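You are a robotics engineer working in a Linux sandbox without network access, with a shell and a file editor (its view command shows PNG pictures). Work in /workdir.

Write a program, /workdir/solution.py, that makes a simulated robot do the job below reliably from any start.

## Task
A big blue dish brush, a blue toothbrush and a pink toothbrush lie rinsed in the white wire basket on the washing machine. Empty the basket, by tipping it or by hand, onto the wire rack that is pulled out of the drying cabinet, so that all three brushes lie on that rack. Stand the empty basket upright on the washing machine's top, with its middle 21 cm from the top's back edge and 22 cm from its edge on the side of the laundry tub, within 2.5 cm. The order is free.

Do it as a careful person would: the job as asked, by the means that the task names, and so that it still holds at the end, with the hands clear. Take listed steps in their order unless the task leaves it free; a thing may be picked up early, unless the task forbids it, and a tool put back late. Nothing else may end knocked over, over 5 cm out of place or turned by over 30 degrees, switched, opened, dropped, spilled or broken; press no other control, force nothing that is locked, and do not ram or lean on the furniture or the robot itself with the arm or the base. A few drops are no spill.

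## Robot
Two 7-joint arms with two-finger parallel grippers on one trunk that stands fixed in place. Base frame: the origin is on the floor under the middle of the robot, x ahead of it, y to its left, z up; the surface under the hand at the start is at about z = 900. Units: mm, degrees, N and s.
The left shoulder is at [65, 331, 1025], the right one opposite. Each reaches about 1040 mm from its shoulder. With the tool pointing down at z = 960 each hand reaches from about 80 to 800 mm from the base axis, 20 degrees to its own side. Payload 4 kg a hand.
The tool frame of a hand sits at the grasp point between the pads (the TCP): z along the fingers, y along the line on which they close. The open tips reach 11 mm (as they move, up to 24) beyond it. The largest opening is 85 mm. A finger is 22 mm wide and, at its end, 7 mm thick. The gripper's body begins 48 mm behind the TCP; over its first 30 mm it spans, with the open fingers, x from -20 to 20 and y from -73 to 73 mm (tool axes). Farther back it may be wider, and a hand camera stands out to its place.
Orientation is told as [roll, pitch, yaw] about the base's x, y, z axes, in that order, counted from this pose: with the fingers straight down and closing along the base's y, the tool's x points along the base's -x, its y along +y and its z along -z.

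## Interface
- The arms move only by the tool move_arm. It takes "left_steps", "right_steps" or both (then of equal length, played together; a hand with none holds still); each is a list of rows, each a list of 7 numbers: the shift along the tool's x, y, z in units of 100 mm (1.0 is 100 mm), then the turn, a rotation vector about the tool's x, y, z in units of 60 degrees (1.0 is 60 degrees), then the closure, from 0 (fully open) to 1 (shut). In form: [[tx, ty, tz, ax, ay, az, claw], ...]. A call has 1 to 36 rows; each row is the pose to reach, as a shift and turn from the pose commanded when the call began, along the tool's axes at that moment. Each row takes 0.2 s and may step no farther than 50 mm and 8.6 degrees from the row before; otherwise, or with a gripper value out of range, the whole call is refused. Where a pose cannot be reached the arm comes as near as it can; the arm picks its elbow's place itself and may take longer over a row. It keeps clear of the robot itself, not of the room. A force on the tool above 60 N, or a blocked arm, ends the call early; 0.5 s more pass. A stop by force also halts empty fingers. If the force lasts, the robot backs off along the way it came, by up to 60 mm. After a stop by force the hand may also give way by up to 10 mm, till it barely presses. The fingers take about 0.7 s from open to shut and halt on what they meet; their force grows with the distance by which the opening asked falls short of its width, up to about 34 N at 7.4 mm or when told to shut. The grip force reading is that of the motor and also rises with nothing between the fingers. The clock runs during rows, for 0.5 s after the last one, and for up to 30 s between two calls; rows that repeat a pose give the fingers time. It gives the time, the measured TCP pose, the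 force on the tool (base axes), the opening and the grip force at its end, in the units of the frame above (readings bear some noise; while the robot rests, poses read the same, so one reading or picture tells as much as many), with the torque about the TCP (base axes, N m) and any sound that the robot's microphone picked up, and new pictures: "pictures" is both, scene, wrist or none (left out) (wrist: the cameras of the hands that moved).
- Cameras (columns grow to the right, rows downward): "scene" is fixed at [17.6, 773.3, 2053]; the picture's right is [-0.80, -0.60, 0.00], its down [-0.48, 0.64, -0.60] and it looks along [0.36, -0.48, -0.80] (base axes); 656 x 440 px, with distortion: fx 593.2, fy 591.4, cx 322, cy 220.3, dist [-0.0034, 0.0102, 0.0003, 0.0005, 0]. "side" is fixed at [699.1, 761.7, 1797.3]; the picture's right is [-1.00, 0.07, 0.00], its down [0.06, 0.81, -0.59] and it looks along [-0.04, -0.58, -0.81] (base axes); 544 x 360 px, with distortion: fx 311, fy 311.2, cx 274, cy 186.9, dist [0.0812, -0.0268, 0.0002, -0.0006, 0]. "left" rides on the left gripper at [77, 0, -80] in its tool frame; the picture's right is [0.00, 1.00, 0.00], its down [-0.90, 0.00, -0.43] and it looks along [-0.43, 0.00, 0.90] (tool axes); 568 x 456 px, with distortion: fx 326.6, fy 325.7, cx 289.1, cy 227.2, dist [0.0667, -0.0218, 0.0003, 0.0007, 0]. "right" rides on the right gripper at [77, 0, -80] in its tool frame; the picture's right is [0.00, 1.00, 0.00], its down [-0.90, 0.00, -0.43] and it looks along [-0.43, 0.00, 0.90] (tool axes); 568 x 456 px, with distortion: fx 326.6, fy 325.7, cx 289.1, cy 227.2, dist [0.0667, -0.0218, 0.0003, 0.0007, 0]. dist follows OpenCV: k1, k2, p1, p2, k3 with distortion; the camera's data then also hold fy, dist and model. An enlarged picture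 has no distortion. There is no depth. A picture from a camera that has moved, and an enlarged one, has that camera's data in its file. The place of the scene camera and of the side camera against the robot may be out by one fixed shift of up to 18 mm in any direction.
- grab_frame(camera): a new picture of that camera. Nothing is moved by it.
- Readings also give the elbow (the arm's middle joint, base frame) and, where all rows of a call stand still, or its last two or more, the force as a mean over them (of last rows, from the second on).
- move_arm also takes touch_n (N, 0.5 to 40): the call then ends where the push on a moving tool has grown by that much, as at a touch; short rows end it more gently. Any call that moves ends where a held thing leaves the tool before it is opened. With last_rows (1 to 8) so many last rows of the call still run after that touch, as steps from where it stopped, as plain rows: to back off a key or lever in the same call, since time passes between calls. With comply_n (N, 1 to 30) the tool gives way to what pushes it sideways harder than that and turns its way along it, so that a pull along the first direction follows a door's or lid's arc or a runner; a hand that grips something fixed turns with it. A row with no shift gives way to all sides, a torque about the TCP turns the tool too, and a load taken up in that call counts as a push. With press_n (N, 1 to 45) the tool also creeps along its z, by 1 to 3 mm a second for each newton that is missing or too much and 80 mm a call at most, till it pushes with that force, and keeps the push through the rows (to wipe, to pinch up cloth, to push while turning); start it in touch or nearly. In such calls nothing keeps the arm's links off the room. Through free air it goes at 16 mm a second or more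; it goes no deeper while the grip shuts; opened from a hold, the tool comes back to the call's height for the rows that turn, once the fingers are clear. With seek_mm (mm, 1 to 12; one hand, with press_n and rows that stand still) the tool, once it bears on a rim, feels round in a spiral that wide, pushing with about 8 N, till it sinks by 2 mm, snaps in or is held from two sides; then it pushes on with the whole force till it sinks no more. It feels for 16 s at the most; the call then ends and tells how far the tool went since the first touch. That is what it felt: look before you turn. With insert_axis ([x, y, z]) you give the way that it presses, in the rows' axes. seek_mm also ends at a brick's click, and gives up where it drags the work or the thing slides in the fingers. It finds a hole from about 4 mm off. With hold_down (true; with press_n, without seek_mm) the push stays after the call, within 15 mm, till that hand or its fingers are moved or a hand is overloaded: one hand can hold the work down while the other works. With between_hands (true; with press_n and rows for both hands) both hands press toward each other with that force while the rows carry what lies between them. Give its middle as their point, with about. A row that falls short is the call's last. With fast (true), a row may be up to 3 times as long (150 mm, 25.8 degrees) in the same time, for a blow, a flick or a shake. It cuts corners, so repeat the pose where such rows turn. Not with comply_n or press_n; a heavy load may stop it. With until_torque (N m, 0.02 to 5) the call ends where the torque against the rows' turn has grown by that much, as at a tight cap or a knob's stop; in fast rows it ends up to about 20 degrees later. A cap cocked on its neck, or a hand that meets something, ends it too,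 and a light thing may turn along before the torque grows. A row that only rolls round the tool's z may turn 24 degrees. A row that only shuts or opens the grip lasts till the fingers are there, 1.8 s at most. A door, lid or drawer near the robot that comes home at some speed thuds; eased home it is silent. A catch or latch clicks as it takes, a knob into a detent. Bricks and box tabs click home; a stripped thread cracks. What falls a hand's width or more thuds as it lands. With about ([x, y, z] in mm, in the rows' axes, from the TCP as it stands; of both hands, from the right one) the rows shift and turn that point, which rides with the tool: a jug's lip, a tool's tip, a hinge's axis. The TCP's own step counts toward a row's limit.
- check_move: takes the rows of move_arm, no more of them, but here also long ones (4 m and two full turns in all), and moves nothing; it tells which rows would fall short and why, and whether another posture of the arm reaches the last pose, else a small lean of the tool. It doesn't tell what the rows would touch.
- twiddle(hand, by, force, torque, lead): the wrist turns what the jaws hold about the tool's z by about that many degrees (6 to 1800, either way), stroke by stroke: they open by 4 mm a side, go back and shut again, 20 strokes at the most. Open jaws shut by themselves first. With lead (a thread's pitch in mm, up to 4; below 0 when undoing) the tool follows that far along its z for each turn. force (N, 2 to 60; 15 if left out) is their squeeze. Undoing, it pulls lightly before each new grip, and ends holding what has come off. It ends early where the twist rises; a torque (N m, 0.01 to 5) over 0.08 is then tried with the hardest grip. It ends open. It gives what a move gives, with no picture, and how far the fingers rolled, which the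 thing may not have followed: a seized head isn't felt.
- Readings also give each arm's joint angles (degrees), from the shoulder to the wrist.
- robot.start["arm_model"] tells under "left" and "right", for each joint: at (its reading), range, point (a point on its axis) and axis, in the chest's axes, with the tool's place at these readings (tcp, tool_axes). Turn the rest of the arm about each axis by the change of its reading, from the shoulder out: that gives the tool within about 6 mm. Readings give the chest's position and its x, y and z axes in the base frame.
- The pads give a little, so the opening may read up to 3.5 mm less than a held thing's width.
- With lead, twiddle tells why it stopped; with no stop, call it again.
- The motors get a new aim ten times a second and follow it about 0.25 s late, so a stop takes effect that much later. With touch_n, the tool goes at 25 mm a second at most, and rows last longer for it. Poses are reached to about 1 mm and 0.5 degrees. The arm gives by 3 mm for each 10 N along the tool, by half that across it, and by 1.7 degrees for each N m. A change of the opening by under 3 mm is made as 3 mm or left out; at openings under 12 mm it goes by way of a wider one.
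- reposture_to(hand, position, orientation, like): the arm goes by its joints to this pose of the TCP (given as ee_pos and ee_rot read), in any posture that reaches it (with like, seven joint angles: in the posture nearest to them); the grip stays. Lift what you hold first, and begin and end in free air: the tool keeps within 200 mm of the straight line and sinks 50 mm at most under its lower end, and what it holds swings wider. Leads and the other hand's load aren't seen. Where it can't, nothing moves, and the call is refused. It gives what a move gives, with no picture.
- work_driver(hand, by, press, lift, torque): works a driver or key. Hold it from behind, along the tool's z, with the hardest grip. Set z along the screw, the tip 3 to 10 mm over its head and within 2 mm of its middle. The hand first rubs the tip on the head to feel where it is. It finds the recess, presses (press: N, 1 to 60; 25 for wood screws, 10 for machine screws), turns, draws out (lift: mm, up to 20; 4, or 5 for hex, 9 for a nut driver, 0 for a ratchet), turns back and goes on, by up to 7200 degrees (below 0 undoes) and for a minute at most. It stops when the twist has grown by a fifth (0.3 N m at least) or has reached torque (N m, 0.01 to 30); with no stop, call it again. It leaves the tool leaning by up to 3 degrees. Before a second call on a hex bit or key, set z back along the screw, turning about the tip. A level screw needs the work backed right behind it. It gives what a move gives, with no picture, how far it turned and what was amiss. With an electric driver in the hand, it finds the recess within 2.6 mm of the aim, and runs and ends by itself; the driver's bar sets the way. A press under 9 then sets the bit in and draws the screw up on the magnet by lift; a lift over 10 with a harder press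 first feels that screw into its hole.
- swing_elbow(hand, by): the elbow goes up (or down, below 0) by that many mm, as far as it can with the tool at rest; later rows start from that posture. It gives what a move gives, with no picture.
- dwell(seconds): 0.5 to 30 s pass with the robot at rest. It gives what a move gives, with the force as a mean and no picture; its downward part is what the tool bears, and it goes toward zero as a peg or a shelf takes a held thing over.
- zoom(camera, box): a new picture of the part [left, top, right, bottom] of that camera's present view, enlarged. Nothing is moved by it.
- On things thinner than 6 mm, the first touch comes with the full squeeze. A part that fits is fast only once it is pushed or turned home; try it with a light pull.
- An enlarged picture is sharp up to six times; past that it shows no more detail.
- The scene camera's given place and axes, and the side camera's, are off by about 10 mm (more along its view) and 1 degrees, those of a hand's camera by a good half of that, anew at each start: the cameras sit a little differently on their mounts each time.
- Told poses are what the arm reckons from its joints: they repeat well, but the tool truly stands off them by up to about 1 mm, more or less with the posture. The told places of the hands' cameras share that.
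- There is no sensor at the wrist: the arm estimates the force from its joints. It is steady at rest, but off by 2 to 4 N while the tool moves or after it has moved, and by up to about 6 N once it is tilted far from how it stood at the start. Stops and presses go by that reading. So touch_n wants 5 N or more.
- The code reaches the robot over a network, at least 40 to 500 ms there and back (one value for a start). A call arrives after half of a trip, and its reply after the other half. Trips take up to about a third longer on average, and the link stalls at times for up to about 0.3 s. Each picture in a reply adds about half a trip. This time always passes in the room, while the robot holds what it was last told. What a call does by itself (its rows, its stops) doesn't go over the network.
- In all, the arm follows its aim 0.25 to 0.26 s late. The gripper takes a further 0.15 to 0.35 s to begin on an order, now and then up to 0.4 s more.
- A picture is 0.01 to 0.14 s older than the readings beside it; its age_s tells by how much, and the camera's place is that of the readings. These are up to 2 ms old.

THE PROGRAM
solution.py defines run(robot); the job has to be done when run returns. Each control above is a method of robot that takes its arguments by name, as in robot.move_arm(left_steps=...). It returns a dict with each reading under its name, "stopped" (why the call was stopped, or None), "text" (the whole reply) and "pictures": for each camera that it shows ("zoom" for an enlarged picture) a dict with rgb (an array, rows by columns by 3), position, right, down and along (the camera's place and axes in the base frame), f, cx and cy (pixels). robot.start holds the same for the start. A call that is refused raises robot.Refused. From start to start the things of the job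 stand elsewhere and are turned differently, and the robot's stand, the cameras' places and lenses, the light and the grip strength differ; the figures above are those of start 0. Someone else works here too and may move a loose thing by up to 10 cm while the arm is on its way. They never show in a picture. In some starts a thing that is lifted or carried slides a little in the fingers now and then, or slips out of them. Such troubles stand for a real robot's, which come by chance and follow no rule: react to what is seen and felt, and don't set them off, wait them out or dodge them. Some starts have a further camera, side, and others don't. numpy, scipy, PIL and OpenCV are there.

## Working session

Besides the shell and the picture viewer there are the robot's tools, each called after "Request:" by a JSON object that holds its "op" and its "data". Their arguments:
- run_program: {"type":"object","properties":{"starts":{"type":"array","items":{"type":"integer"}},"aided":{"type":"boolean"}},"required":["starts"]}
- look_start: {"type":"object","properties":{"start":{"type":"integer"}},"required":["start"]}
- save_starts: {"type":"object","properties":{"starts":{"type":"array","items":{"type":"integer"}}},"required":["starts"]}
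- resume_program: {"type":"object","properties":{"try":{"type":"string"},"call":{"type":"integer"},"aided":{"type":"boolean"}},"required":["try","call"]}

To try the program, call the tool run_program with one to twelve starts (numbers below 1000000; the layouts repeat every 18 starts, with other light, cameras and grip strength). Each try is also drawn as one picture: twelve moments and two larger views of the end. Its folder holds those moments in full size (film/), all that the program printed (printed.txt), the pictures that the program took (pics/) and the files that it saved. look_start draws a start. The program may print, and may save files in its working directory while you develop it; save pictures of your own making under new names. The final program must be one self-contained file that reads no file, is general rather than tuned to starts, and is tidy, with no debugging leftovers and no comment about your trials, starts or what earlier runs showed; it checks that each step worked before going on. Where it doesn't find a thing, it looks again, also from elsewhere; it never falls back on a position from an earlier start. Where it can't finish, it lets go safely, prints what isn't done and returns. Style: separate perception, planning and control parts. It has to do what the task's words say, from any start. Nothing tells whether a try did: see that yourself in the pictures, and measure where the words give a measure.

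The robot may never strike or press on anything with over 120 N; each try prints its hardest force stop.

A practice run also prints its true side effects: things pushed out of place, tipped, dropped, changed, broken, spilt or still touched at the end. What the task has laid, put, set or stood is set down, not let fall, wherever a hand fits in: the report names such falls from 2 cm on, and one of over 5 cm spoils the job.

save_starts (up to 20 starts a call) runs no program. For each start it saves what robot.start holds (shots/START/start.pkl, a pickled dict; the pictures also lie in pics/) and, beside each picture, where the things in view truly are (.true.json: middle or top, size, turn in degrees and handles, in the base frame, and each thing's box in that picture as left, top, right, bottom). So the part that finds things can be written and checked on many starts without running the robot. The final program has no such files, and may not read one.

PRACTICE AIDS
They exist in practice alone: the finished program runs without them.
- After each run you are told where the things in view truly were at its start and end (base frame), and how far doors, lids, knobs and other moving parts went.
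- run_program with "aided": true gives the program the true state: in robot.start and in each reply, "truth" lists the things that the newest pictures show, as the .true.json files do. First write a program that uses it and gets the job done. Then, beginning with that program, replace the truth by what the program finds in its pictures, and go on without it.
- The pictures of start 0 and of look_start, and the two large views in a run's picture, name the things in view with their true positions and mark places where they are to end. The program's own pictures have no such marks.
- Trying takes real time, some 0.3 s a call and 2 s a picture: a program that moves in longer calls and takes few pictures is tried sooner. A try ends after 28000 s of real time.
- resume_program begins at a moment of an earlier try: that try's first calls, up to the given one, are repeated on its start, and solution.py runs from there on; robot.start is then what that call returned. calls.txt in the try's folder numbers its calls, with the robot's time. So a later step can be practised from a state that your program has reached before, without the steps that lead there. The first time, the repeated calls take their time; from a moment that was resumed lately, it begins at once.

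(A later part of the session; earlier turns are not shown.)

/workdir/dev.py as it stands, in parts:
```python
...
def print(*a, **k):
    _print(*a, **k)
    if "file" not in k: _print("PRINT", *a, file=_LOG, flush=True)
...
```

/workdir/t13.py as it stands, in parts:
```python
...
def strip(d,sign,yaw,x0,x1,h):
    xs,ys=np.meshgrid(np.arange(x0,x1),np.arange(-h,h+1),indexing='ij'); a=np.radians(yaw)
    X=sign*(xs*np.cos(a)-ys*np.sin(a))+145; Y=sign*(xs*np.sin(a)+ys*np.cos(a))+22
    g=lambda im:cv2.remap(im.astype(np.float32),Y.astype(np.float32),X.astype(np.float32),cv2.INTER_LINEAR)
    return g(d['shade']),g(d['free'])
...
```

```bash
cd /workdir && cat src/c_planning.py
```

```text
# ======================================================================================
# Planning
# ======================================================================================

# The arm.
UPPER_ARM = 421.0
FOREARM = 314.5
WRIST_LENGTH = 310.0
ARM_REACH = 706.0
WRIST_BEND = 112.0

# The ways between the washing machine and the rack.
CABINET_OVERHANG = 22.0
FURNITURE_BERTH = 12.0
CORNER_BERTH = 190.0
CORNER_ANGLES = (110, 150, 190)
OVER_WASHER = 260.0
OVER_RACK = 110.0
HANG_ROOM = 105.0
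BEFORE_SHELF = 180.0
CARRY_LOW = 48.0

# Where the brushes go, from the middle of the rack.
RACK_EDGE_MARGIN = 18.0
LANES = {DISH_BRUSH: -172, PINK_BRUSH: -100, BLUE_BRUSH: -48}
LANE_MIDDLE = 70.0

# Getting the brushes out of the basket.
WORKING_PLACE = np.array([-95.0, 30.0, 0.0])
WORKING_TOLERANCE = 25.0
EASY_MERIT = 3.0
FRUITLESS_TRIES = 3
NEAR_MIDDLE = 35.0
DRAG_ROLL = 36
TIP_ANGLES = (0, 7, 14, 21, 14, 7, 0)
TIP_LIFT = 4.0

# The first look round, before anything has been seen.
WORK_AREA = Frame(800, 300, WASHER_HEIGHT, 0)
SURVEY_POSES = [Pose(np.array(at), tool_axes(0, lean)) for at, lean in (
    ((430.0, 300.0, 1200.0), 50), ((390.0, 390.0, 1240.0), 55), ((390.0, 220.0, 1240.0), 45))]
SURVEY_JOINTS = [0, -15, 0, 105, 0, 40, 0]
PARK_POSE = Pose(np.array([230.0, -330.0, 1510.0]), tool_axes(180, 55, 0))
PARK_JOINTS = [0, -25, 0, 50, 0, 100, 170]


@dataclass
class Scene:
    """What has been seen of the room."""
    washer: Frame = None
    rack: Frame = None
    basket: Frame = None
    on_rack: dict = field(default_factory=dict)

    @property
    def corner(self):
        """The washer's front corner at the cabinet."""
        return self.washer.child([*-WASHER_HALF, 0])

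    @property
    def goal(self):
        return self.washer.child(BASKET_GOAL)

    @property
    def working_place(self):
        """Where the hand has room and reach all over the basket."""
        return self.washer.child(WORKING_PLACE)

    @property
    def basket_has_room(self):
        return self.basket_is_at(self.working_place, WORKING_TOLERANCE)

    def basket_is_at(self, place, tolerance):
        return np.linalg.norm(self.basket.at - place.at) < tolerance

    def in_basket(self, point):
        return self.basket.margin(point, BASKET_HALF) > 0

    def on_rack_side(self, point):
        return self.corner.local(point)[1] < 0

    def is_laid(self, brush):
        return (brush in self.on_rack and
                self.rack.margin(self.on_rack[brush].spine(), RACK_HALF).min() > RACK_EDGE_MARGIN)

    def wanted(self):
        """The brushes that are still to be laid."""
        return [brush for brush in BRUSHES if not self.is_laid(brush)]

    def furniture_clearance(self, points):
        """The least distance of points from the cabinet and the shelf."""
        x, y, z = self.corner.local(points).T
        cabinet = np.maximum(-CABINET_OVERHANG - x, y)
        shelf = np.maximum(2 * WASHER_HALF[0] - SHELF_DEPTH - x, SHELF_CLEAR - z)
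        return min(cabinet.min(), shelf.min())

    def basket_clearance(self, points, inside):
        """The least distance from the basket's walls of points that belong in or outside it."""
        x, _, z = self.basket.local(points).T
        margin = self.basket.margin(points, BASKET_HALF)
        at_end = abs(x) > BASKET_HALF[0] - 10
        beside = margin if inside else -margin - at_end * (z > BASKET_RIM - 10) * BASKET_HANDLE
        above = z - np.where(at_end, BASKET_TOP, BASKET_RIM)
        return (np.maximum(beside, above) - BASKET_WALL).min()


def brush_clearance(points, brushes):
    """The least distance of points from the brushes."""
    def clearance(lying):
        above = points[:, 2] - lying.frame.z - lying.brush.top
        return np.maximum(lying.distance(points), above).min()

    return min(map(clearance, brushes), default=np.inf)


def attitudes(lying, most_roll):
    """The pitch, roll and tool axes of hands that stand astride a brush."""
    rolls = range(-most_roll, most_roll + 1, 3)
    facings = [f for f in wrap(lying.frame.yaw + np.array([0, 180])) if -125 < f < 100]
    return [(pitch, roll, turn(heading(facing), roll) @ tool_axes(facing, pitch))
            for facing, pitch, roll in product(facings, range(-15, 26, 5), rolls)]


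def tries_near(pose, failed):
    return sum(pose.gap(old)[0] < 8 for old in failed)


@dataclass(frozen=True)
class Grip:
    """A way to take a brush: at `pose` the open finger tips just touch its support."""
    lying: Lying
    pose: Pose
    opening: float
    merit: float


@dataclass(frozen=True)
class Drag:
    """A way to draw a brush along: at `pose` the shut finger tips would just touch its support.

    The places of the poses in `path` count from there.
    """
    lying: Lying
    pose: Pose
    path: list


@dataclass(frozen=True)
class Tip:
    """A way to tip the basket for a moment by its rim, so that the brushes slide a little."""
    path: list


class Planner:
    """Chooses the poses of the left hand and the ways between them."""

    def __init__(self, scene, shoulder):
        self.scene, self.shoulder = scene, shoulder

    def reaches(self, pose):
        """Whether the arm, with its elbow up, is long enough and its wrist bends far enough."""
        way = pose.world([0, 0, -WRIST_LENGTH]) - self.shoulder
        length = np.linalg.norm(way)
        if length > ARM_REACH:
            return False
        sag = np.arccos((FOREARM ** 2 + length ** 2 - UPPER_ARM ** 2) / (2 * FOREARM * length))
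        forearm = turn(heading(bearing(way) + 90), np.degrees(sag)) @ way / length
        return forearm @ pose.axes[:, 2] > np.cos(np.radians(WRIST_BEND))

    def has_room(self, pose, hand=SHUT_HAND):
        return (self.reaches(pose)
                and self.scene.furniture_clearance(pose.world(hand)) > FURNITURE_BERTH)

    def fitted(self, pose):
        """The pose, with the fingers leaning outward as far as reach and room call for."""
        outward = bearing(pose.at - self.shoulder)
        leaning = (pose.leaned(angle, outward) for angle in np.arange(0, 40, 0.5))
        return next(filter(self.has_room, leaning), pose)

    def raised(self, pose):
        """The pose, lifted straight up if need be, clear of the basket or the rack."""
        scene = self.scene
        level = (scene.washer.z + RACK_NEAR[2] + OVER_RACK if scene.on_rack_side(pose.at)
                 else scene.washer.z + OVER_WASHER)
        return pose.shifted(UP * max(level - pose.at[2], 0))

    def line(self, start, *poses):
        return [self.fitted(pose) for pose in in_steps(start, poses)]

    def round_corner(self, first, last):
        """The way from one pose to another, round the cabinet's corner if that lies between."""
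        corner = self.scene.corner
        begin, end = (bearing(corner.local(pose.at)) % 360 for pose in (first, last))
        angles = sorted((a for a in CORNER_ANGLES if min(begin, end) < a < max(begin, end)),
                        reverse=begin > end)
        heights = np.linspace(first.at[2], last.at[2], len(angles)) - corner.z
        arc = [Pose(corner.world(heading(angle) * CORNER_BERTH + UP * height),
                    first.toward(last, k / (len(angles) + 0.5)).axes)
               for k, (angle, height) in enumerate(zip(angles, heights), 1)]
        return self.line(first, *arc, last)

    def route(self, start, goal):
        """The way up from a pose and on to above another."""
        first = self.raised(start)
        return self.line(start, first) + self.round_corner(first, self.raised(goal))

    def carry_route(self, start, goal):
        """The way with a brush to just over a pose on the rack.

        It clears the basket even if the brush hangs head down, and it keeps low over the rack.
        """
        scene, low = self.scene, UP * CARRY_LOW
        if scene.on_rack_side(start.at):
            return self.line(start, start.shifted(low), goal.shifted(low))
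        under_shelf = max(scene.corner.local(start.at)[0] - BEFORE_SHELF, 0)
        raised = self.raised(start)
        high = raised.shifted(UP * HANG_ROOM - heading(scene.washer.yaw) * under_shelf)
        return self.line(start, raised, high) + self.round_corner(high, goal.shifted(low))

    def rack_survey(self):
        corner = self.scene.corner
        return [corner.pose([-170, -60, 280], -75, 40), corner.pose([-170, -200, 230], 0, 15, -60),
                corner.pose([-170, -200, 230], -130, 10, -60),
                corner.pose([-230, -130, 300], -50, 35), corner.pose([-150, -30, 330], -100, 35)]

    def washer_overviews(self):
        corner = self.scene.corner
        return [corner.pose([130, 380, 330], 0, 45), corner.pose([-100, 300, 350], 0, 48),
                corner.pose([100, 190, 320], 0, 35), corner.pose([-40, 430, 320], -15, 25)]

    def rack_overviews(self):
        middle = self.scene.rack.world([-110, LANE_MIDDLE, 0])
        return [self.view_over(middle), self.rack_survey()[0], *self.rack_survey()[3:]]

    def view_over(self, point):
        """A pose from which the camera looks down on a point, or as nearly as there is room."""
        corner = self.scene.corner
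        x, y, _ = corner.local(point)
        if self.scene.on_rack_side(point):
            return corner.pose([min(x, -130), max(y + 60, -230), 310], -90, 25)
        return corner.pose([min(x - 60, 210), max(y, 115), 300], 0, 25)

    def grip(self, lying, others, failed):
        """The best grip on a brush, away from those that failed; None if the hand has no room."""
        brush, scene = lying.brush, self.scene
        opening = brush.width * 1.2 + 9
        hand, inside = hand_points(opening), scene.in_basket(lying.frame.at)
        grips = []
        for pitch, roll, axes in attitudes(lying, brush.most_roll):
            back = axes[:, 2] * (brush.handle_height + (hand @ axes[2]).min()) / -axes[2, 2]
            for place in brush.holds:
                pose = Pose(lying.frame.world([place, 0, brush.handle_height]) + back, axes)
                points = pose.world(hand)
                wall = scene.basket_clearance(points, inside)
                if wall < 0 or not self.has_room(pose, hand):
                    continue
                merit = (min(wall, 6) + min(2 * brush_clearance(points, others), 4)
                         - 0.25 * abs(roll) - 0.2 * abs(pitch) - 0.08 * abs(place - brush.holds[0])
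                         - 0.005 * abs(pose.facing + 45) - 4 * tries_near(pose, failed))
                grips.append(Grip(lying, pose, opening, merit))
        return max(grips, key=lambda grip: grip.merit, default=None)

    def drag(self, lying, failed):
        """How the shut fingers can draw a brush off the basket's wall, or None.

        Their lowest edge comes down behind the brush, or on its back where the gap is too narrow.
        """
        brush, scene = lying.brush, self.scene
        to_middle = lying.frame.local(scene.basket.at)[1]
        if abs(to_middle) < NEAR_MIDDLE or not scene.in_basket(lying.frame.at):
            return None
        inward = heading(lying.frame.yaw + 90) * np.sign(to_middle)
        balance, choices = (brush.head + brush.tail) / 2, []
        for pitch, roll, axes in attitudes(lying, DRAG_ROLL):
            heights = SHUT_HAND @ axes[2]
            edge = SHUT_HAND[heights < heights.min() + 0.5].mean(0)
            enough = brush.width / 2 + 3 + brush.handle_height * np.tan(np.radians(abs(roll) + 10))
            for shift in range(-45, 46, 15):
                pose = Pose(lying.frame.world([balance + shift, 0, 0]) - axes @ edge, axes)
                behind = min(scene.basket_clearance(pose.world(SHUT_HAND), True) - 1, enough)
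                pose = pose.shifted(-inward * behind)
                if behind > 0 and self.has_room(pose):
                    merit = (behind - enough - 0.1 * (abs(roll) + abs(pitch) + abs(shift))
                             - 3 * tries_near(pose, failed))
                    choices.append((merit, pose, edge, roll))
        if not choices:
            return None
        _, pose, edge, roll = max(choices, key=lambda choice: choice[0])
        path = self.drag_path(pose, edge, roll, inward * min(abs(to_middle) - 10, 80))
        return path and Drag(lying, pose, path)

    def drag_path(self, start, edge, roll, way):
        """Poses that take an edge of the fingers along a way, leaning less as the far wall nears.

        None if there is no room for the hand on that way.
        """
        def room(pose):
            points = pose.world(SHUT_HAND)
            return min(self.scene.basket_clearance(points, True),
                       self.scene.furniture_clearance(points) - FURNITURE_BERTH)

        leans = [turn(heading(start.facing), -roll * share) @ start.axes
                 for share in np.linspace(0, 1, 11)]
        path = [max((Pose(point - axes @ edge, axes) for axes in leans), key=room)
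                for point in start.world(edge) + np.outer(np.linspace(0.2, 1, 5), way)]
        return [pose.shifted(-start.at) for pose in path] if min(map(room, path)) > 0 else None

    def tip(self, lying):
        """How to tip the basket over the foot of its long wall across from a brush."""
        basket = self.squared(self.scene.basket)
        grip, side = self.basket_grip(basket), np.sign(basket.local(lying.frame.at)[1])
        foot = basket.world([0, -side * BASKET_HALF[1], 0])
        turns = [turn(heading(basket.yaw), side * angle) for angle in TIP_ANGLES]
        path = [Pose(foot + by @ (grip.at - foot), by @ grip.axes) for by in turns]
        return Tip([pose.shifted(UP * TIP_LIFT) for pose in path])

    def finger_step(self, loose, brushes, failed):
        """An easy grip on a loose brush, else a fair one, else a drag, else any grip, or None."""
        grips = []
        for lying in loose:
            grip = self.grip(lying, [other for other in brushes if other is not lying], failed)
            if grip and grip.merit > EASY_MERIT:
                return grip
            grips += [grip] if grip else []
        best = max(grips, key=lambda grip: grip.merit, default=None)
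        if best and best.merit > 0:
            return best
        return next(filter(None, (self.drag(lying, failed) for lying in loose)), best)

    def next_step(self, brushes, wanted, failed):
        """What to do about the wanted brushes, or None if nothing helps where the basket stands.

        Where the fingers have no room in the basket, or keep failing there, it is tipped.
        """
        scene, loose = self.scene, [brushes[brush] for brush in wanted if brush in brushes]
        inside = [lying for lying in loose if scene.in_basket(lying.frame.at)]
        step = self.finger_step(loose, brushes.values(), failed)
        easy = isinstance(step, Grip) and step.merit > EASY_MERIT
        if easy or not inside or (step and len(failed) < FRUITLESS_TRIES):
            return step
        return self.tip(inside[0]) if scene.basket_has_room else None

    def laying_pose(self, grip):
        """The pose that lays a gripped brush across the rack's bars, in its lane if it can."""
        scene, lying, brush = self.scene, grip.lying, grip.lying.brush
        others = [other for other in scene.on_rack.values() if other.brush is not brush]
        hand, held_at = hand_points(grip.opening), lying.frame.local(grip.pose.at)
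        spin = scene.rack.yaw - 90 - grip.pose.facing
        yaw = 90 * np.sign(wrap(lying.frame.yaw + spin - scene.rack.yaw))
        choices = []
        for x, deeper in product(range(-200, 1, 4), (0, 40, 80)):
            frame = scene.rack.child([x, LANE_MIDDLE - deeper, 0], yaw)
            pose = Pose(frame.world(held_at), grip.pose.axes).spun(frame.yaw - lying.frame.yaw)
            points = pose.world(hand)
            room = min(brush_clearance(np.vstack([points, Lying(brush, frame).spine()]), others),
                       scene.furniture_clearance(points), 20)
            merit = room - 10 * (not self.reaches(pose)) - 0.05 * (abs(x - LANES[brush]) + deeper)
            choices.append((merit, pose))
        return self.fitted(max(choices, key=lambda choice: choice[0])[1])

    def squared(self, basket):
        """A basket's frame on the washer's top, counted so that its y points to the tub's side."""
        washer = self.scene.washer
        return replace(basket, z=washer.z, yaw=washer.yaw + wrap(basket.yaw - washer.yaw, 180))

    def basket_grip(self, basket):
        """The pose that holds a basket by the rim of its long wall on the tub's side."""
        return self.squared(basket).pose([-8, BASKET_HALF[1], BASKET_RIM - 11], 0, 38)
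```

```bash
cd /workdir && cat src/d_control.py; cat build.sh; ls
```

```text
# ======================================================================================
# Control
# ======================================================================================

ROWS_PER_CALL = 36
TURN_PER_CALL = 165.0
ELBOW_DRIFT = 20.0
TOUCH_FORCE = 6.0
TOUCH_WINDOW = 8.0
EMPTY_OPENING = 1.5


class Trouble(Exception):
    """A step didn't work; the text tells what was seen or felt."""


class Missing(Exception):
    """Something that the job needs was looked for from several places and not found."""


class Arm:
    """Moves the left hand and checks that it did as told."""

    def __init__(self, robot):
        self.robot, self.reading = robot, robot.start
        self.closure, self.holds, self.loose_opening = 0.0, False, FULL_OPENING

    @property
    def shoulder(self):
        start = self.robot.start
        point = start["arm_model"]["left"]["point"][1]
        return np.array(start["chest position"]) + np.array(point) @ np.array(start["chest axes"])

    @property
    def pose(self):
        turned = Rotation.from_euler("xyz", self.reading["left_ee_rot"], degrees=True)
        return Pose(np.array(self.reading["left_ee_pos"], float), turned.as_matrix() @ FINGERS_DOWN)

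    @property
    def opening(self):
        return self.reading["left_width"]

    def picture(self):
        return self.robot.grab_frame(camera="left")["pictures"]["left"]

    def reposture(self, hand, pose, joints):
        turned = Rotation.from_matrix(pose.axes @ FINGERS_DOWN).as_euler("xyz", degrees=True)
        self.reading = self.robot.reposture_to(hand=hand, position=pose.at.tolist(),
                                               orientation=turned.tolist(), like=joints)
        if np.linalg.norm(self.reading[f"{hand}_ee_pos"] - pose.at) > 20:
            raise Trouble(f"the {hand} arm didn't take up its posture: {self.reading['stopped']}")

    def restore_posture(self):
        """Bring the elbow back over the arm's line if it has wandered off to a side."""
        if abs(self.reading["left_joint angles"][2]) > ELBOW_DRIFT:
            outward = bearing(self.pose.at - self.shoulder)
            joints = [-outward, 15, 0, 80, 0, 60, outward - self.pose.facing]
            self.reposture("left", self.pose, joints)

    def _row(self, pose):
        now = self.pose
        turned = Rotation.from_matrix(now.axes.T @ pose.axes).as_rotvec(degrees=True)
        return np.r_[(pose.at - now.at) @ now.axes / 100, turned / 60, self.closure].tolist()

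    def _play(self, poses, **options):
        """Go through the poses; True if the hand stopped early."""
        while poses:
            poses = in_steps(self.pose, poses, 45, 7.8)
            part = list(takewhile(lambda pose: self.pose.gap(pose)[1] < TURN_PER_CALL,
                                  poses[:ROWS_PER_CALL]))
            poses = poses[len(part):]
            self.reading = self.robot.move_arm(left_steps=list(map(self._row, part)), **options)
            stopped = self.reading["stopped"] or ""
            if self.holds and (self.opening < EMPTY_OPENING or "left the tool" in stopped):
                self.release()
                raise Trouble("what the hand held has left the fingers")
            if stopped:
                return True
            distance, angle = self.pose.gap(part[-1])
            if distance > 12 or angle > 5:
                raise Trouble(f"the hand fell short by {distance:.0f} mm and {angle:.0f} degrees")
        return False

    def move(self, poses, opening=None):
        """Go through free air."""
        if opening is not None:
            self.closure = 1 - opening / FULL_OPENING
        if self._play(poses):
            raise Trouble(f"the hand was stopped: {self.reading['stopped']}")

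    def feel(self, poses):
        """Go slowly through poses that sink; True if the hand met something.

        A stop counts as a touch only if it repeats, since the force reading wavers.
        """
        stop = None
        while poses and self._play(poses, touch_n=TOUCH_FORCE):
            height = self.pose.at[2]
            if stop is not None and stop - height < 3:
                return True
            stop = height
            poses = in_steps(self.pose, [pose for pose in poses if pose.at[2] < height], 1.5)
        return False

    def touch_down(self, pose, window=TOUCH_WINDOW):
        """Lower the hand till it touches at about this pose; gives the height it ends above it."""
        near, beyond = pose.shifted(UP * window), pose.shifted(-UP * TOUCH_WINDOW)
        if self.pose.at[2] < near.at[2] or not self.feel(in_steps(self.pose, [near])):
            self._play(in_steps(self.pose, [beyond], 1.2), touch_n=TOUCH_FORCE)
        return self.pose.at[2] - pose.at[2]

    def set_fingers(self, opening):
        self.closure, self.holds = 1 - opening / FULL_OPENING, False
        self.reading = self.robot.move_arm(left_steps=[[0.0] * 6 + [self.closure]])

    def grasp(self, least, most, name):
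        """Shut the fingers on a thing whose width lies between two bounds, or open them again."""
        self.loose_opening = self.opening
        self.set_fingers(0)
        width = self.opening
        if not least < width < most:
            self.release()
            raise Trouble(f"the fingers shut to {width:.0f} mm at the {name}")
        self.holds = True

    def release(self):
        """Open the fingers as wide as they were before the grasp."""
        self.set_fingers(self.loose_opening)

    def set_down(self, pose):
        """Lower what is held till it bears at about this pose, and let go."""
        self.touch_down(pose)
        self.release()
#!/bin/bash
cd /workdir; cat src/a_head.py src/b_perception.py src/c_planning.py src/d_control.py src/e_job.py > final.py
if [ "$1" = final ]; then cp final.py solution.py; else cat final.py dev.py $2 > solution.py; fi
python3 -m pyflakes final.py 2>/dev/null; python3 -c "import ast;ast.parse(open('solution.py').read())"; wc -l final.py
base.py
brief.py
build.sh
cam.py
dev.py
dump.py
ex1.py
ex2.py
ex3.py
ex4.py
final.py
final_v1.py
fit.npy
fitmodel.py
kin.py
mont.py
pics
runs
shots
solution.py
src
src_bak_1735
start0
t10.py
t11.py
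t12.py
t13.py
t14.py
t15.py
t16.py
t17.py
t18.py
t19.py
t2.py
t20.py
t21.py
t22.py
t23.py
t24.py
t3.py
t4.py
t5.py
t6.py
t7.py
t8.py
t9.py
t_fit.py
unused.py
v
vw.py
x1.py
x10.py
x2.py
x3.py
x4.py
x5.py
x6.py
x7.py
x8.py
x9.py
```

```bash
cd /workdir && cat dev.py && cat brief.py && ./build.sh dev
```

```text
# ---- development logging (not part of the final program) ----
import pickle as _pk, time as _tm, traceback as _tb
_LOG = open("dev.txt", "w"); _VIEWS = []
def _say(*a): print(*a, file=_LOG, flush=True)
def _r(v, n=1): return np.round(np.asarray(v, float), n).tolist()
class _Spy:
    def __init__(s, r): s._r = r; s.start = r.start; s.Refused = r.Refused; s.n = 0; s.last = r.start
    def __getattr__(s, name):
        def call(**kw):
            s.n += 1
            try: out = getattr(s._r, name)(**kw)
            except s.Refused as e:
                _say(s.n, name, "REFUSED", e); raise
            if name == "grab_frame":
                _VIEWS.append(dict(n=s.n, pic=out["pictures"]["left"], width=s.last["left_width"], truth=out.get("truth")))
                _say(s.n, "picture", len(_VIEWS) - 1)
            else:
                s.last = out
                _say(s.n, name[:4], len(kw.get("left_steps", [])), "T" if "touch_n" in kw else "", "t", out["clock"], out["left_ee_pos"], out["left_ee_rot"], "w", out["left_width"], "F", out["left_ft_force"], "q", _r(out["left_joint angles"], 0), (out["stopped"] or "")[:60])
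            return out
        return call
def _wrap(owner, name, show):
    get = (lambda: owner[name]) if isinstance(owner, dict) else (lambda: getattr(owner, name))
    f = get()
    def g(*a, **k):
        t = _tm.process_time(); out = f(*a, **k); _say("   ", name, show(out, *a), f"({_tm.process_time() - t:.1f}s)"); return out
    owner.__setitem__(name, g) if isinstance(owner, dict) else setattr(owner, name, g)
_fr = lambda f: f"{_r(f.at)} {f.yaw:.1f}"
_wrap(globals(), "find_outline", lambda o, v, ol, *a: ("B" if ol is BASKET else "R" if ol is RACK else "W") + (" None" if o is None else f" {_fr(o.frame)} s{o.support:.2f} v{o.visible:.2f} {_r(o.offset)}"))
_wrap(globals(), "find_brushes", lambda o, *a: " | ".join(f"{b.name[:4]} {_fr(l.frame)}" for b, l in o.items()))
_wrap(globals(), "sideways_error", lambda o, *a: o)
_wrap(Planner, "grip", lambda o, *a: o and f"{o.lying.brush.name} {_r(o.pose.at)} z{_r(o.pose.axes[:, 2], 2)} face {o.pose.facing:.0f} merit {o.merit:.1f}")
_wrap(Planner, "drag", lambda o, *a: o and f"{o.lying.brush.name} {_r(o.pose.at)} z{_r(o.pose.axes[:, 2], 2)} way {_r(o.path[-1].at)} z{_r(o.path[-1].axes[:, 2], 2)}")
_wrap(Planner, "laying_pose", lambda o, *a: f"{_r(o.at)} z{_r(o.axes[:, 2], 2)}")
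_print = print
def print(*a, **k):
    _print(*a, **k)
    if "file" not in k: _print("PRINT", *a, file=_LOG, flush=True)
_run = run
def run(robot):
    try: _run(_Spy(robot))
    finally: _pk.dump(_VIEWS, open("views.pkl", "wb"))
import sys,re
for run in sys.argv[1:]:
    print('==',run); pic=''; B=None
    for l in open(f'runs/{run}/dev.txt'):
        l=l.rstrip()
        if 'picture' in l: pic='p'+l.split()[-1]
        l=re.sub(r' \(\d+\.\ds\)$','',l); l=re.sub(r' q \[[^]]*\]','',l)
        if 'find_outline B [' in l:
            v=[float(x) for x in re.findall(r'-?\d+\.\d+',l)[:5]]
            if B is None or abs(v[0]-B[0])+abs(v[1]-B[1])>5 or v[4]<.75: print('  ',pic,'basket',v)
            B=v
        elif 'find_outline' in l:
            if 'None' in l: print('  ',pic,l.strip())
        elif 'find_brushes' in l: print('  ',pic,re.sub(r'(\d)\.\d',r'\1',l.strip()[13:]))
        elif re.match(r'\s+(grip|drag)',l) and 'None' not in l: print('    ',l.strip().replace(' toothbrush',''))
        elif 'PRINT' in l or 'REFUSED' in l or ('stopped' in l and ('force on the tool changed' not in l)): print(l[:170])
1427 final.py
```

Request:
{"op": "run_program", "data": {"starts": [66,72,70]}}

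```text
start 66: the program ran to its end; ended at 261 s after 100 calls; force stops 0; side effects: none; picture: runs/039_start66/film.png
truly, at the start (base frame, mm): dish brush middle [674.0, 345.0, 876.0], turned 0.0 degrees; top of the middle drying rack top [420.0, -285.0, 900.0], turned -90.0 degrees; toothbrush middle [644.0, 280.0, 864.0], turned 0.0 degrees; toothbrush middle [714.0, 305.0, 864.0], turned 0.0 degrees; freezer basket middle [674.0, 310.0, 935.0], turned -90.0 degrees; washing machine top top [775.0, 300.0, 850.0], turned -90.0 degrees; middle drying rack middle [420.0, -285.0, 896.0], slid to 360.0 (shut 0.0, open 360.0); washing machine start button middle [494.0, 45.0, 760.0], slid to -0.0 (shut 0.0, open 2.0); washing machine program dial middle [486.0, 305.0, 776.0], turned to 0.0 degrees (shut 0.0, open 315.0); washing machine power button middle [494.0, 150.0, 760.0], slid to -0.0 (shut 0.0, open 2.0); washing machine soap drawer middle [577.0, 485.0, 770.0], slid to 0.0 (shut 0.0, open 200.0)
truly, at the end (base frame, mm): dish brush middle [250.0, -218.0, 920.0], turned -89.0 degrees; top of the middle drying rack top [420.0, -285.0, 900.0], turned -90.0 degrees; toothbrush middle [318.0, -251.0, 908.0], turned -90.0 degrees; toothbrush middle [369.0, -250.0, 908.0], turned -91.0 degrees; freezer basket middle [837.0, 376.0, 935.0], turned -90.0 degrees; washing machine top top [775.0, 300.0, 850.0], turned -90.0 degrees; middle drying rack middle [420.0, -285.0, 896.0], slid to 360.0 (shut 0.0, open 360.0)
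truly, parts that move: middle drying rack slides from 0 (shut) to 360 (open) mm: 360 at the start, 360 to 360 on the way, 360 at the end; washing machine start button slides from 0 (shut) to 2 (open) mm: -0 at the start, -0 to -0 on the way, -0 at the end; washing machine program dial turns from 0 (shut) to 315 (open) degrees: 0 at the start, 0 to 0 on the way, 0 at the end; washing machine power button slides from 0 (shut) to 2 (open) mm: -0 at the start, -0 to -0 on the way, -0 at the end; washing machine soap drawer slides from 0 (shut) to 200 (open) mm: 0 at the start, 0 to 0 on the way, 0 at the end; drying cabinet door turns from 0 (shut) to 86 (open) degrees: 86 at the start, 86 to 86 on the way, 86 at the end; washing machine door turns from 0 (shut) to 130 (open) degrees: 0 at the start, 0 to 0 on the way, 0 at the end
Trying again: what the hand held has left the fingers.
Done.

start 72: the program ran to its end; ended at 238 s after 95 calls; force stops 0; side effects: none; picture: runs/039_start72/film.png
truly, at the start (base frame, mm): dish brush middle [727.0, 396.0, 876.0], turned 0.0 degrees; top of the middle drying rack top [470.0, -285.0, 900.0], turned -90.0 degrees; toothbrush middle [697.0, 331.0, 864.0], turned 0.0 degrees; toothbrush middle [767.0, 356.0, 864.0], turned 0.0 degrees; freezer basket middle [727.0, 361.0, 935.0], turned -90.0 degrees; washing machine top top [825.0, 300.0, 850.0], turned -90.0 degrees; middle drying rack middle [470.0, -285.0, 896.0], slid to 360.0 (shut 0.0, open 360.0); washing machine start button middle [544.0, 45.0, 760.0], slid to -0.0 (shut 0.0, open 2.0); washing machine power button middle [544.0, 150.0, 760.0], slid to -0.0 (shut 0.0, open 2.0); washing machine program dial middle [536.0, 305.0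, 776.0], turned to 0.0 degrees (shut 0.0, open 315.0)
truly, at the end (base frame, mm): dish brush middle [301.0, -215.0, 920.0], turned -90.0 degrees; top of the middle drying rack top [470.0, -285.0, 900.0], turned -90.0 degrees; toothbrush middle [368.0, -253.0, 908.0], turned -90.0 degrees; toothbrush middle [419.0, -252.0, 908.0], turned -90.0 degrees; freezer basket middle [885.0, 374.0, 935.0], turned -90.0 degrees; washing machine top top [825.0, 300.0, 850.0], turned -90.0 degrees; middle drying rack middle [470.0, -285.0, 896.0], slid to 360.0 (shut 0.0, open 360.0)
truly, parts that move: middle drying rack slides from 0 (shut) to 360 (open) mm: 360 at the start, 360 to 360 on the way, 360 at the end; washing machine start button slides from 0 (shut) to 2 (open) mm: -0 at the start, -0 to -0 on the way, -0 at the end; washing machine power button slides from 0 (shut) to 2 (open) mm: -0 at the start, -0 to -0 on the way, -0 at the end; washing machine program dial turns from 0 (shut) to 315 (open) degrees: 0 at the start, 0 to 0 on the way, 0 at the end; drying cabinet door turns from 0 (shut) to 86 (open) degrees: 86 at the start, 86 to 86 on the way, 86 at the end; washing machine soap drawer slides from 0 (shut) to 200 (open) mm: 0 at the start, 0 to 0 on the way, 0 at the end
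Done.

start 70: the program ran to its end; ended at 220 s after 89 calls; force stops 0; side effects: none; picture: runs/039_start70/film.png
truly, at the start (base frame, mm): dish brush middle [701.0, 220.0, 876.0], turned 0.0 degrees; top of the middle drying rack top [470.0, -235.0, 900.0], turned -90.0 degrees; toothbrush middle [671.0, 155.0, 864.0], turned 0.0 degrees; toothbrush middle [741.0, 180.0, 864.0], turned 0.0 degrees; freezer basket middle [701.0, 185.0, 935.0], turned -90.0 degrees; washing machine top top [825.0, 350.0, 850.0], turned -90.0 degrees; middle drying rack middle [470.0, -235.0, 896.0], slid to 360.0 (shut 0.0, open 360.0); washing machine program dial middle [536.0, 355.0, 776.0], turned to 0.0 degrees (shut 0.0, open 315.0); washing machine power button middle [544.0, 200.0, 760.0], slid to -0.0 (shut 0.0, open 2.0); washing machine start button middle [544.0, 95.0, 760.0], slid to -0.0 (shut 0.0, open 2.0); top drying rack middle [830.0, -235.0, 1296.0], slid to 0.0 (shut 0.0, open 360.0)
truly, at the end (base frame, mm): dish brush middle [297.0, -168.0, 920.0], turned -90.0 degrees; top of the middle drying rack top [470.0, -235.0, 900.0], turned -90.0 degrees; toothbrush middle [367.0, -201.0, 908.0], turned -90.0 degrees; toothbrush middle [421.0, -179.0, 908.0], turned -91.0 degrees; freezer basket middle [887.0, 426.0, 935.0], turned -90.0 degrees; washing machine top top [825.0, 350.0, 850.0], turned -90.0 degrees; middle drying rack middle [470.0, -235.0, 896.0], slid to 360.0 (shut 0.0, open 360.0)
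truly, parts that move: middle drying rack slides from 0 (shut) to 360 (open) mm: 360 at the start, 360 to 360 on the way, 360 at the end; washing machine program dial turns from 0 (shut) to 315 (open) degrees: 0 at the start, 0 to 0 on the way, 0 at the end; washing machine power button slides from 0 (shut) to 2 (open) mm: -0 at the start, -0 to -0 on the way, -0 at the end; washing machine start button slides from 0 (shut) to 2 (open) mm: -0 at the start, -0 to -0 on the way, -0 at the end; top drying rack slides from 0 (shut) to 360 (open) mm: 0 at the start, 0 to 0 on the way, 0 at the end; drying cabinet door turns from 0 (shut) to 86 (open) degrees: 86 at the start, 86 to 86 on the way, 86 at the end; washing machine soap drawer slides from 0 (shut) to 200 (open) mm: 0 at the start, 0 to 0 on the way, 0 at the end
Trying again: what the hand held has left the fingers.
Done.
```

```bash
cd /workdir && cp final_v1.py solution.py && cat > grips.py <<'EOF'
import sys,re,glob
# per grasp of a brush: openings read until release
for f in sys.argv[1:]:
    L=open(f).read().split('\n'); name=None; i=0
    for i,l in enumerate(L):
        m=re.match(r'\s+grip (\w+) .*z(\[.*\]) face (\S+) merit (\S+)',l)
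        if m: name=m.groups()
        if l.strip().startswith('laying_pose'):
            seq=[]
            for k in range(i-1,min(i+9,len(L))):
                m=re.match(r'(\d+) move (\d+) (T?) t (\S+) (\[.*?\]) (\[.*?\]) w (\S+) F (\[.*?\]) q \[.*?\] ?(.*)',L[k])
                if m:
                    w=float(m.group(7)); pos=eval(m.group(5))
                    seq.append(f"{w:.1f}"+('!'+str([round(p) for p in pos]) if 'left the' in m.group(9) else ''))
                    if len(seq)>1 and w>24.5: break
            print(f.split('/')[1],name[0],name[1],name[2],' '.join(seq))
EOF
python grips.py runs/039_*/dev.txt; echo; python grips.py runs/037_*/dev.txt runs/027_*/dev.txt runs/026_*/dev.txt | grep -v dish
```

```text
039_start66 dish [-0.0, 0.1, -0.99] 1 19.6 19.6 19.6 19.6 36.0
039_start66 pink [0.0, -0.05, -1.0] 1 15.2 15.2 15.2 15.2 26.8
039_start66 blue [0.0, 0.0, -1.0] 3 15.2 0.0![677, 302, 1197] 26.8
039_start66 blue [0.0, 0.0, -1.0] 4 15.2 15.2 15.2 15.2 27.2
039_start70 dish [-0.0, 0.1, -0.99] 0 19.6 19.6 19.6 19.6 34.8
039_start70 pink [0.0, -0.05, -1.0] 1 15.2 15.2 15.2 15.2 27.4
039_start70 blue [0.0, 0.0, -1.0] 2 14.8 0.0![422, -178, 972] 26.6
039_start72 dish [-0.0, 0.1, -0.99] 0 19.2 18.9 18.9 18.9 35.5
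039_start72 pink [0.0, -0.05, -1.0] 1 15.1 14.8 14.8 14.8 27.2
039_start72 blue [0.0, 0.0, -1.0] 2 15.1 14.8 14.8 14.8 27.2

037_start54 pink [0.0, -0.05, -1.0] 0 15.2 15.2 15.2 15.2 28.1
037_start54 blue [0.0, 0.0, -1.0] 2 14.8 14.8 14.8 14.8 27.8
037_start55 pink [0.0, -0.05, -1.0] 1 15.1 15.1 15.1 15.1 28.1
037_start55 blue [0.0, 0.0, -1.0] 3 14.8 14.8 14.8 14.8 28.1
037_start56 pink [0.0, -0.05, -1.0] 1 15.2 15.2 15.2 15.2 26.8
037_start56 blue [0.0, 0.0, -1.0] 2 14.7 14.7 14.7 14.7 27.3
037_start57 pink [0.0, -0.05, -1.0] 0 15.3 15.3 15.3 15.3 28.0
037_start57 blue [0.0, 0.0, -1.0] 2 14.4 14.4 14.4 14.4 27.2
037_start58 pink [-0.0, -0.05, -1.0] -1 15.1 15.1 15.1 15.1 28.1
037_start58 blue [0.0, 0.0, -1.0] 1 14.8 14.8 14.8 14.8 27.5
037_start59 pink [0.0, -0.05, -1.0] 1 15.2 14.8 14.8 14.8 27.2
037_start59 blue [0.09, 0.0, -1.0] 3 14.8 14.8 14.8 14.8 27.2
037_start60 pink [0.0, -0.05, -1.0] 0 15.5 15.1 15.1 15.1 27.3
037_start60 blue [0.0, 0.0, -1.0] 2 14.7 14.7 14.7 14.7 27.3
037_start61 pink [0.0, -0.05, -1.0] 1 14.8 14.8 14.8 14.8 26.8
037_start61 blue [0.09, 0.0, -1.0] 2 15.2 15.2 15.2 15.2 26.8
037_start62 pink [0.0, -0.05, -1.0] 1 15.2 15.2 15.2 15.2 26.8
037_start62 blue [0.09, -0.05, -0.99] 2 14.8 14.8 14.8 14.8 26.4
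037_start63 pink [0.0, -0.05, -1.0] 1 15.5 15.3 15.3 15.3 27.2
037_start63 blue [0.0, 0.0, -1.0] 3 14.8 14.8 14.8 14.8 27.2
037_start64 pink [0.0, -0.05, -1.0] 0 15.2 15.2 15.2 15.2 27.2
037_start64 blue [0.09, 0.0, -1.0] 3 15.2 15.2 15.2 15.2 27.2
037_start65 pink [0.0, -0.05, -1.0] 1 15.2 15.2 15.2 15.2 26.9
037_start65 blue [0.0, 0.0, -1.0] 2 14.7 0.0![618, 216, 1214] 26.9
037_start65 blue [0.0, 0.0, -1.0] 7 14.7 14.7 14.7 14.7 28.0
027_start1006 pink [-0.0, -0.05, -1.0] -1 15.2 15.2 15.2 15.2 15.2 26.8
027_start1006 blue [0.0, 0.0, -1.0] 2 14.4 14.4 14.4 14.4 14.4 26.8
027_start1007 blue [0.0, 0.0, -1.0] 1 14.8 14.8 14.8 14.8 14.8 27.2
027_start1007 pink [0.0, 0.0, -1.0] 38 13.9 13.9 13.9 13.9 13.9 27.2
027_start1017 pink [0.0, -0.05, -1.0] 0 15.5 15.2 15.2 15.2 15.2 26.6
027_start1017 blue [0.0, 0.0, -1.0] 3 14.8 14.8 14.8 14.8 14.8 28.1
027_start1018 pink [0.0, -0.05, -1.0] 1 15.1 15.1 15.1 15.1 15.1 26.7
027_start1018 blue [0.09, -0.05, -0.99] 2 14.9 14.9 14.9 14.9 14.9 27.3
027_start1019 pink [0.0, -0.1, -0.99] 2 15.4 15.4 15.4 15.4 15.4 27.2
027_start1019 blue [0.0, 0.0, -1.0] 2 14.7 14.7 14.7 14.7 14.7 26.2
027_start47 pink [0.0, -0.05, -1.0] 1 15.4 15.4 15.4 15.4 15.4 26.9
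027_start47 blue [0.0, 0.0, -1.0] -6 14.7 14.4 14.4 14.4 14.4 26.9
027_start48 pink [0.0, -0.05, -1.0] 0 15.2 15.2 15.2 15.2 15.2 26.8
027_start48 blue [0.0, 0.0, -1.0] 3 15.2 15.2 15.2 15.2 15.2 27.2
027_start49 pink [0.0, -0.1, -0.99] 1 15.2 15.2 15.2 15.2 15.2 28.0
027_start49 blue [0.0, 0.0, -1.0] 2 14.8 14.8 14.8 14.8 14.8 26.8
027_start50 pink [0.0, -0.05, -1.0] 0 15.1 15.1 15.1 15.1 15.1 26.8
027_start50 blue [0.08, 0.02, -1.0] 16 14.8 14.8 14.8 14.8 14.8 28.1
027_start51 blue [0.0, 0.0, -1.0] 1 14.7 14.7 14.7 14.7 14.7 26.9
027_start51 pink [0.03, -0.1, -0.99] 18 14.1 14.1 14.1 14.1 14.1 27.2
026_start36 pink [0.0, -0.05, -1.0] 1 14.8 14.8 14.8 14.8 14.8 28.8
026_start36 blue [0.0, 0.0, -1.0] 2 14.8 14.8 14.8 14.8 14.8 28.8
026_start37 pink [0.0, -0.05, -1.0] 0 15.0 15.0 15.0 15.0 15.0 28.7
026_start37 blue [0.0, 0.0, -1.0] 2 14.7 14.7 14.7 14.7 14.7 28.7
026_start38 pink [0.0, -0.1, -0.99] 2 15.5 14.5 14.5 14.5 14.5 29.2
026_start38 blue [0.0, 0.0, -1.0] 2 14.7 14.1 14.1 0.0![381, -227, 933] 0.0![381, -227, 1002] 84.8
026_start39 pink [0.0, -0.1, -0.99] 1 15.6 15.2 15.2 15.2 15.2 29.3
026_start39 blue [0.0, 0.0, -1.0] 2 14.7 14.3 14.3 14.3 14.3 27.9
026_start40 pink [0.0, -0.05, -1.0] 1 14.8 14.8 14.8 14.8 14.8 28.9
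026_start40 blue [0.0, -0.05, -1.0] 3 14.8 14.8 14.8 14.8 13.3 27.7
026_start41 pink [0.0, -0.05, -1.0] 1 14.8 14.8 14.8 14.8 14.8 28.8
026_start41 blue [0.09, 0.0, -1.0] 2 14.4 14.4 14.4 14.4 14.4 28.8
026_start42 pink [0.0, -0.05, -1.0] 1 15.2 15.2 0.0![322, -232, 982] 0.0 85.1
026_start42 blue [0.0, 0.0, -1.0] 2 14.7 0.0![730, 344, 1080] 0.0 85.1
026_start42 blue [0.0, 0.0, -1.0] 2 14.7 0.0![643, 325, 1214] 0.0 85.1
026_start42 blue [0.0, 0.0, -1.0] 9 14.7 14.7 14.7 14.7 14.7 28.4
026_start43 pink [0.0, -0.1, -0.99] 2 15.6 15.2 15.2 15.2 15.2 28.9
026_start43 blue [0.17, 0.01, -0.98] 3 14.8 0.0![778, 382, 994] 0.0 85.0
026_start43 blue [0.09, 0.01, -1.0] 4 15.2 15.2 15.2 15.2 15.2 29.6
026_start44 pink [0.0, -0.05, -1.0] 1 14.9 14.9 14.9 14.9 14.9 29.2
026_start44 blue [0.0, 0.0, -1.0] 12 14.9 14.9 14.9 14.9 14.9 29.7
```

```bash
cd /workdir && python grips.py runs/010_*/dev.txt runs/017_*/dev.txt runs/024_*/dev.txt runs/026_*/dev.txt runs/027_*/dev.txt runs/031_*/dev.txt runs/037_*/dev.txt runs/039_*/dev.txt > v/grips.txt 2>&1; for b in dish pink blue; do echo $b total $(grep -c " $b " v/grips.txt) lost $(grep " $b " v/grips.txt | grep -cE '!| 0\.0 [0-9]'); done; grep -E '!|\] [-0-9]+ .* 0\.0' v/grips.txt; for s in 68 70 77; do echo "== $s"; python - <<EOF
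L=[l.split() for l in open('runs/038_start$s/calls.txt')]
t=[float(l[1]) for l in L]
print(' '.join(('P' if l[3]=='grab_frame' else f'{b-a:.1f}') for l,a,b in zip(L[1:],t,t[1:])))
EOF
done
```

```text
dish total 67 lost 6
pink total 75 lost 6
blue total 72 lost 14
010_start18 blue [0.09, 0.0, -1.0] 1 14.8 0.0![744, 355, 1016] 0.0 85.3
010_start18 pink [0.0, 0.0, -1.0] 86 15.3 15.3 0.0![381, -248, 1011] 0.0 85.3
017_start24 pink [0.0, -0.05, -1.0] 1 15.3 0.0![642, 326, 1044] 0.0 84.9
017_start25 dish [0.09, 0.11, -0.99] 0 19.7 12.4 0.0![244, -169, 1010] 0.0 85.3
017_start28 dish [0.09, 0.1, -0.99] 0 19.2 0.0![744, 196, 1044] 0.0 85.1
017_start30 dish [-0.0, 0.1, -0.99] 0 25.3 0.0![678, 351, 1024] 0.0 85.1
017_start31 blue [0.0, 0.0, -1.0] 3 15.1 0.0![668, 370, 1053] 0.0 85.3
017_start35 dish [-0.0, 0.1, -0.99] 0 19.1 0.0![678, 378, 1053] 0.0 85.3
026_start38 blue [0.0, 0.0, -1.0] 2 14.7 14.1 14.1 0.0![381, -227, 933] 0.0![381, -227, 1002] 84.8
026_start40 dish [-0.0, 0.1, -0.99] 0 19.1 18.7 0.0![248, -272, 961] 0.0 85.0
026_start42 pink [0.0, -0.05, -1.0] 1 15.2 15.2 0.0![322, -232, 982] 0.0 85.1
026_start42 blue [0.0, 0.0, -1.0] 2 14.7 0.0![730, 344, 1080] 0.0 85.1
026_start42 blue [0.0, 0.0, -1.0] 2 14.7 0.0![643, 325, 1214] 0.0 85.1
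026_start43 blue [0.17, 0.01, -0.98] 3 14.8 0.0![778, 382, 994] 0.0 85.0
031_start25 blue [0.09, 0.0, -1.0] 1 15.1 0.0![769, 386, 1090] 26.7
031_start25 blue [0.09, 0.0, -1.0] 0 14.9 0.0![770, 387, 1042] 26.7
031_start25 blue [0.09, 0.0, -1.0] 3 15.1 0.0![734, 392, 1142] 26.7
031_start38 pink [-0.1, -0.18, -0.98] 30 13.2 13.2 0.0![582, 169, 1137] 26.9
031_start39 blue [-0.23, -0.16, -0.96] 12 12.3 0.0![654, 136, 1034] 26.8
031_start39 blue [-0.14, -0.15, -0.98] 15 13.2 0.0![636, 132, 1214] 26.8
031_start42 dish [-0.0, 0.1, -0.99] 1 19.1 0.0![674, 381, 1212] 36.1
031_start42 pink [0.0, 0.0, -1.0] -2 14.7 0.0![718, 350, 1081] 26.8
031_start42 pink [0.0, 0.0, -1.0] 1 14.7 0.0![686, 350, 1034] 26.8
037_start65 blue [0.0, 0.0, -1.0] 2 14.7 0.0![618, 216, 1214] 26.9
039_start66 blue [0.0, 0.0, -1.0] 3 15.2 0.0![677, 302, 1197] 26.8
039_start70 blue [0.0, 0.0, -1.0] 2 14.8 0.0![422, -178, 972] 26.6
== 68
9.0 P 5.5 P 3.6 P 4.7 P 10.5 P 6.1 P 5.5 3.0 P 5.2 P 0.9 2.2 2.9 0.7 1.4 7.4 2.1 2.8 1.1 2.2 P 5.5 P 5.7 3.0 P 5.2 P 0.9 2.1 3.1 0.7 1.4 7.1 2.2 3.2 1.2 1.9 P 5.5 P 4.3 3.0 P 5.2 P 0.9 2.1 2.8 0.8 1.4 1.6 1.2 1.0 2.5 P 5.0 3.0 P 5.3 P 0.9 2.2 2.8 0.7 1.6 7.4 2.1 3.3 1.1 2.4 P 6.1 P 3.2 P 4.1 3.2 P 3.3 1.0 P 4.2 1.9 3.1 0.8 2.8 1.4 2.0 P 6.3 P
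== 70
7.2 P 5.9 P 3.5 P 4.7 P 9.0 P 6.3 P 4.6 3.8 P 5.3 P 0.9 2.0 3.1 0.8 1.2 6.7 2.2 3.1 1.2 2.3 P 5.1 P 4.6 3.0 P 5.2 P 0.9 2.2 2.9 0.7 1.2 1.6 1.4 1.5 2.4 P 4.3 3.0 P 5.3 P 0.8 2.1 2.9 0.8 1.4 1.7 1.3 1.8 1.7 P 4.5 3.0 P 6.1 P 0.9 2.0 2.9 0.8 1.2 6.7 2.1 3.2 1.2 2.2 P 5.0 P 5.6 3.0 P 5.4 P 0.8 2.1 3.0 0.7 1.4 7.1 2.2 3.2 1.1 2.4 P 6.2 3.1 P 2.4 P 3.0 2.0 P 3.3 1.0 P 4.2 1.4 5.2 0.8 2.3 1.4 2.7 P 6.4 P
== 77
8.3 P 6.0 P 3.6 P 4.8 P 8.5 P 5.7 P 4.4 3.0 P 5.3 P 0.9 2.1 3.1 0.8 1.4 7.5 2.3 1.5 2.2 2.7 P 6.1 P 5.3 3.0 P 5.3 P 0.9 2.1 3.1 0.8 1.4 6.8 1.9 1.4 1.8 P 1.6 4.3 P 4.3 3.0 P 5.4 P 1.0 2.1 2.9 0.8 1.4 7.3 2.4 3.0 1.2 2.4 P 6.2 3.5 P 2.5 P 3.3 P 4.0 1.8 P 4.2 1.4 5.1 1.0 3.5 1.4 2.1 P 6.6 P
```

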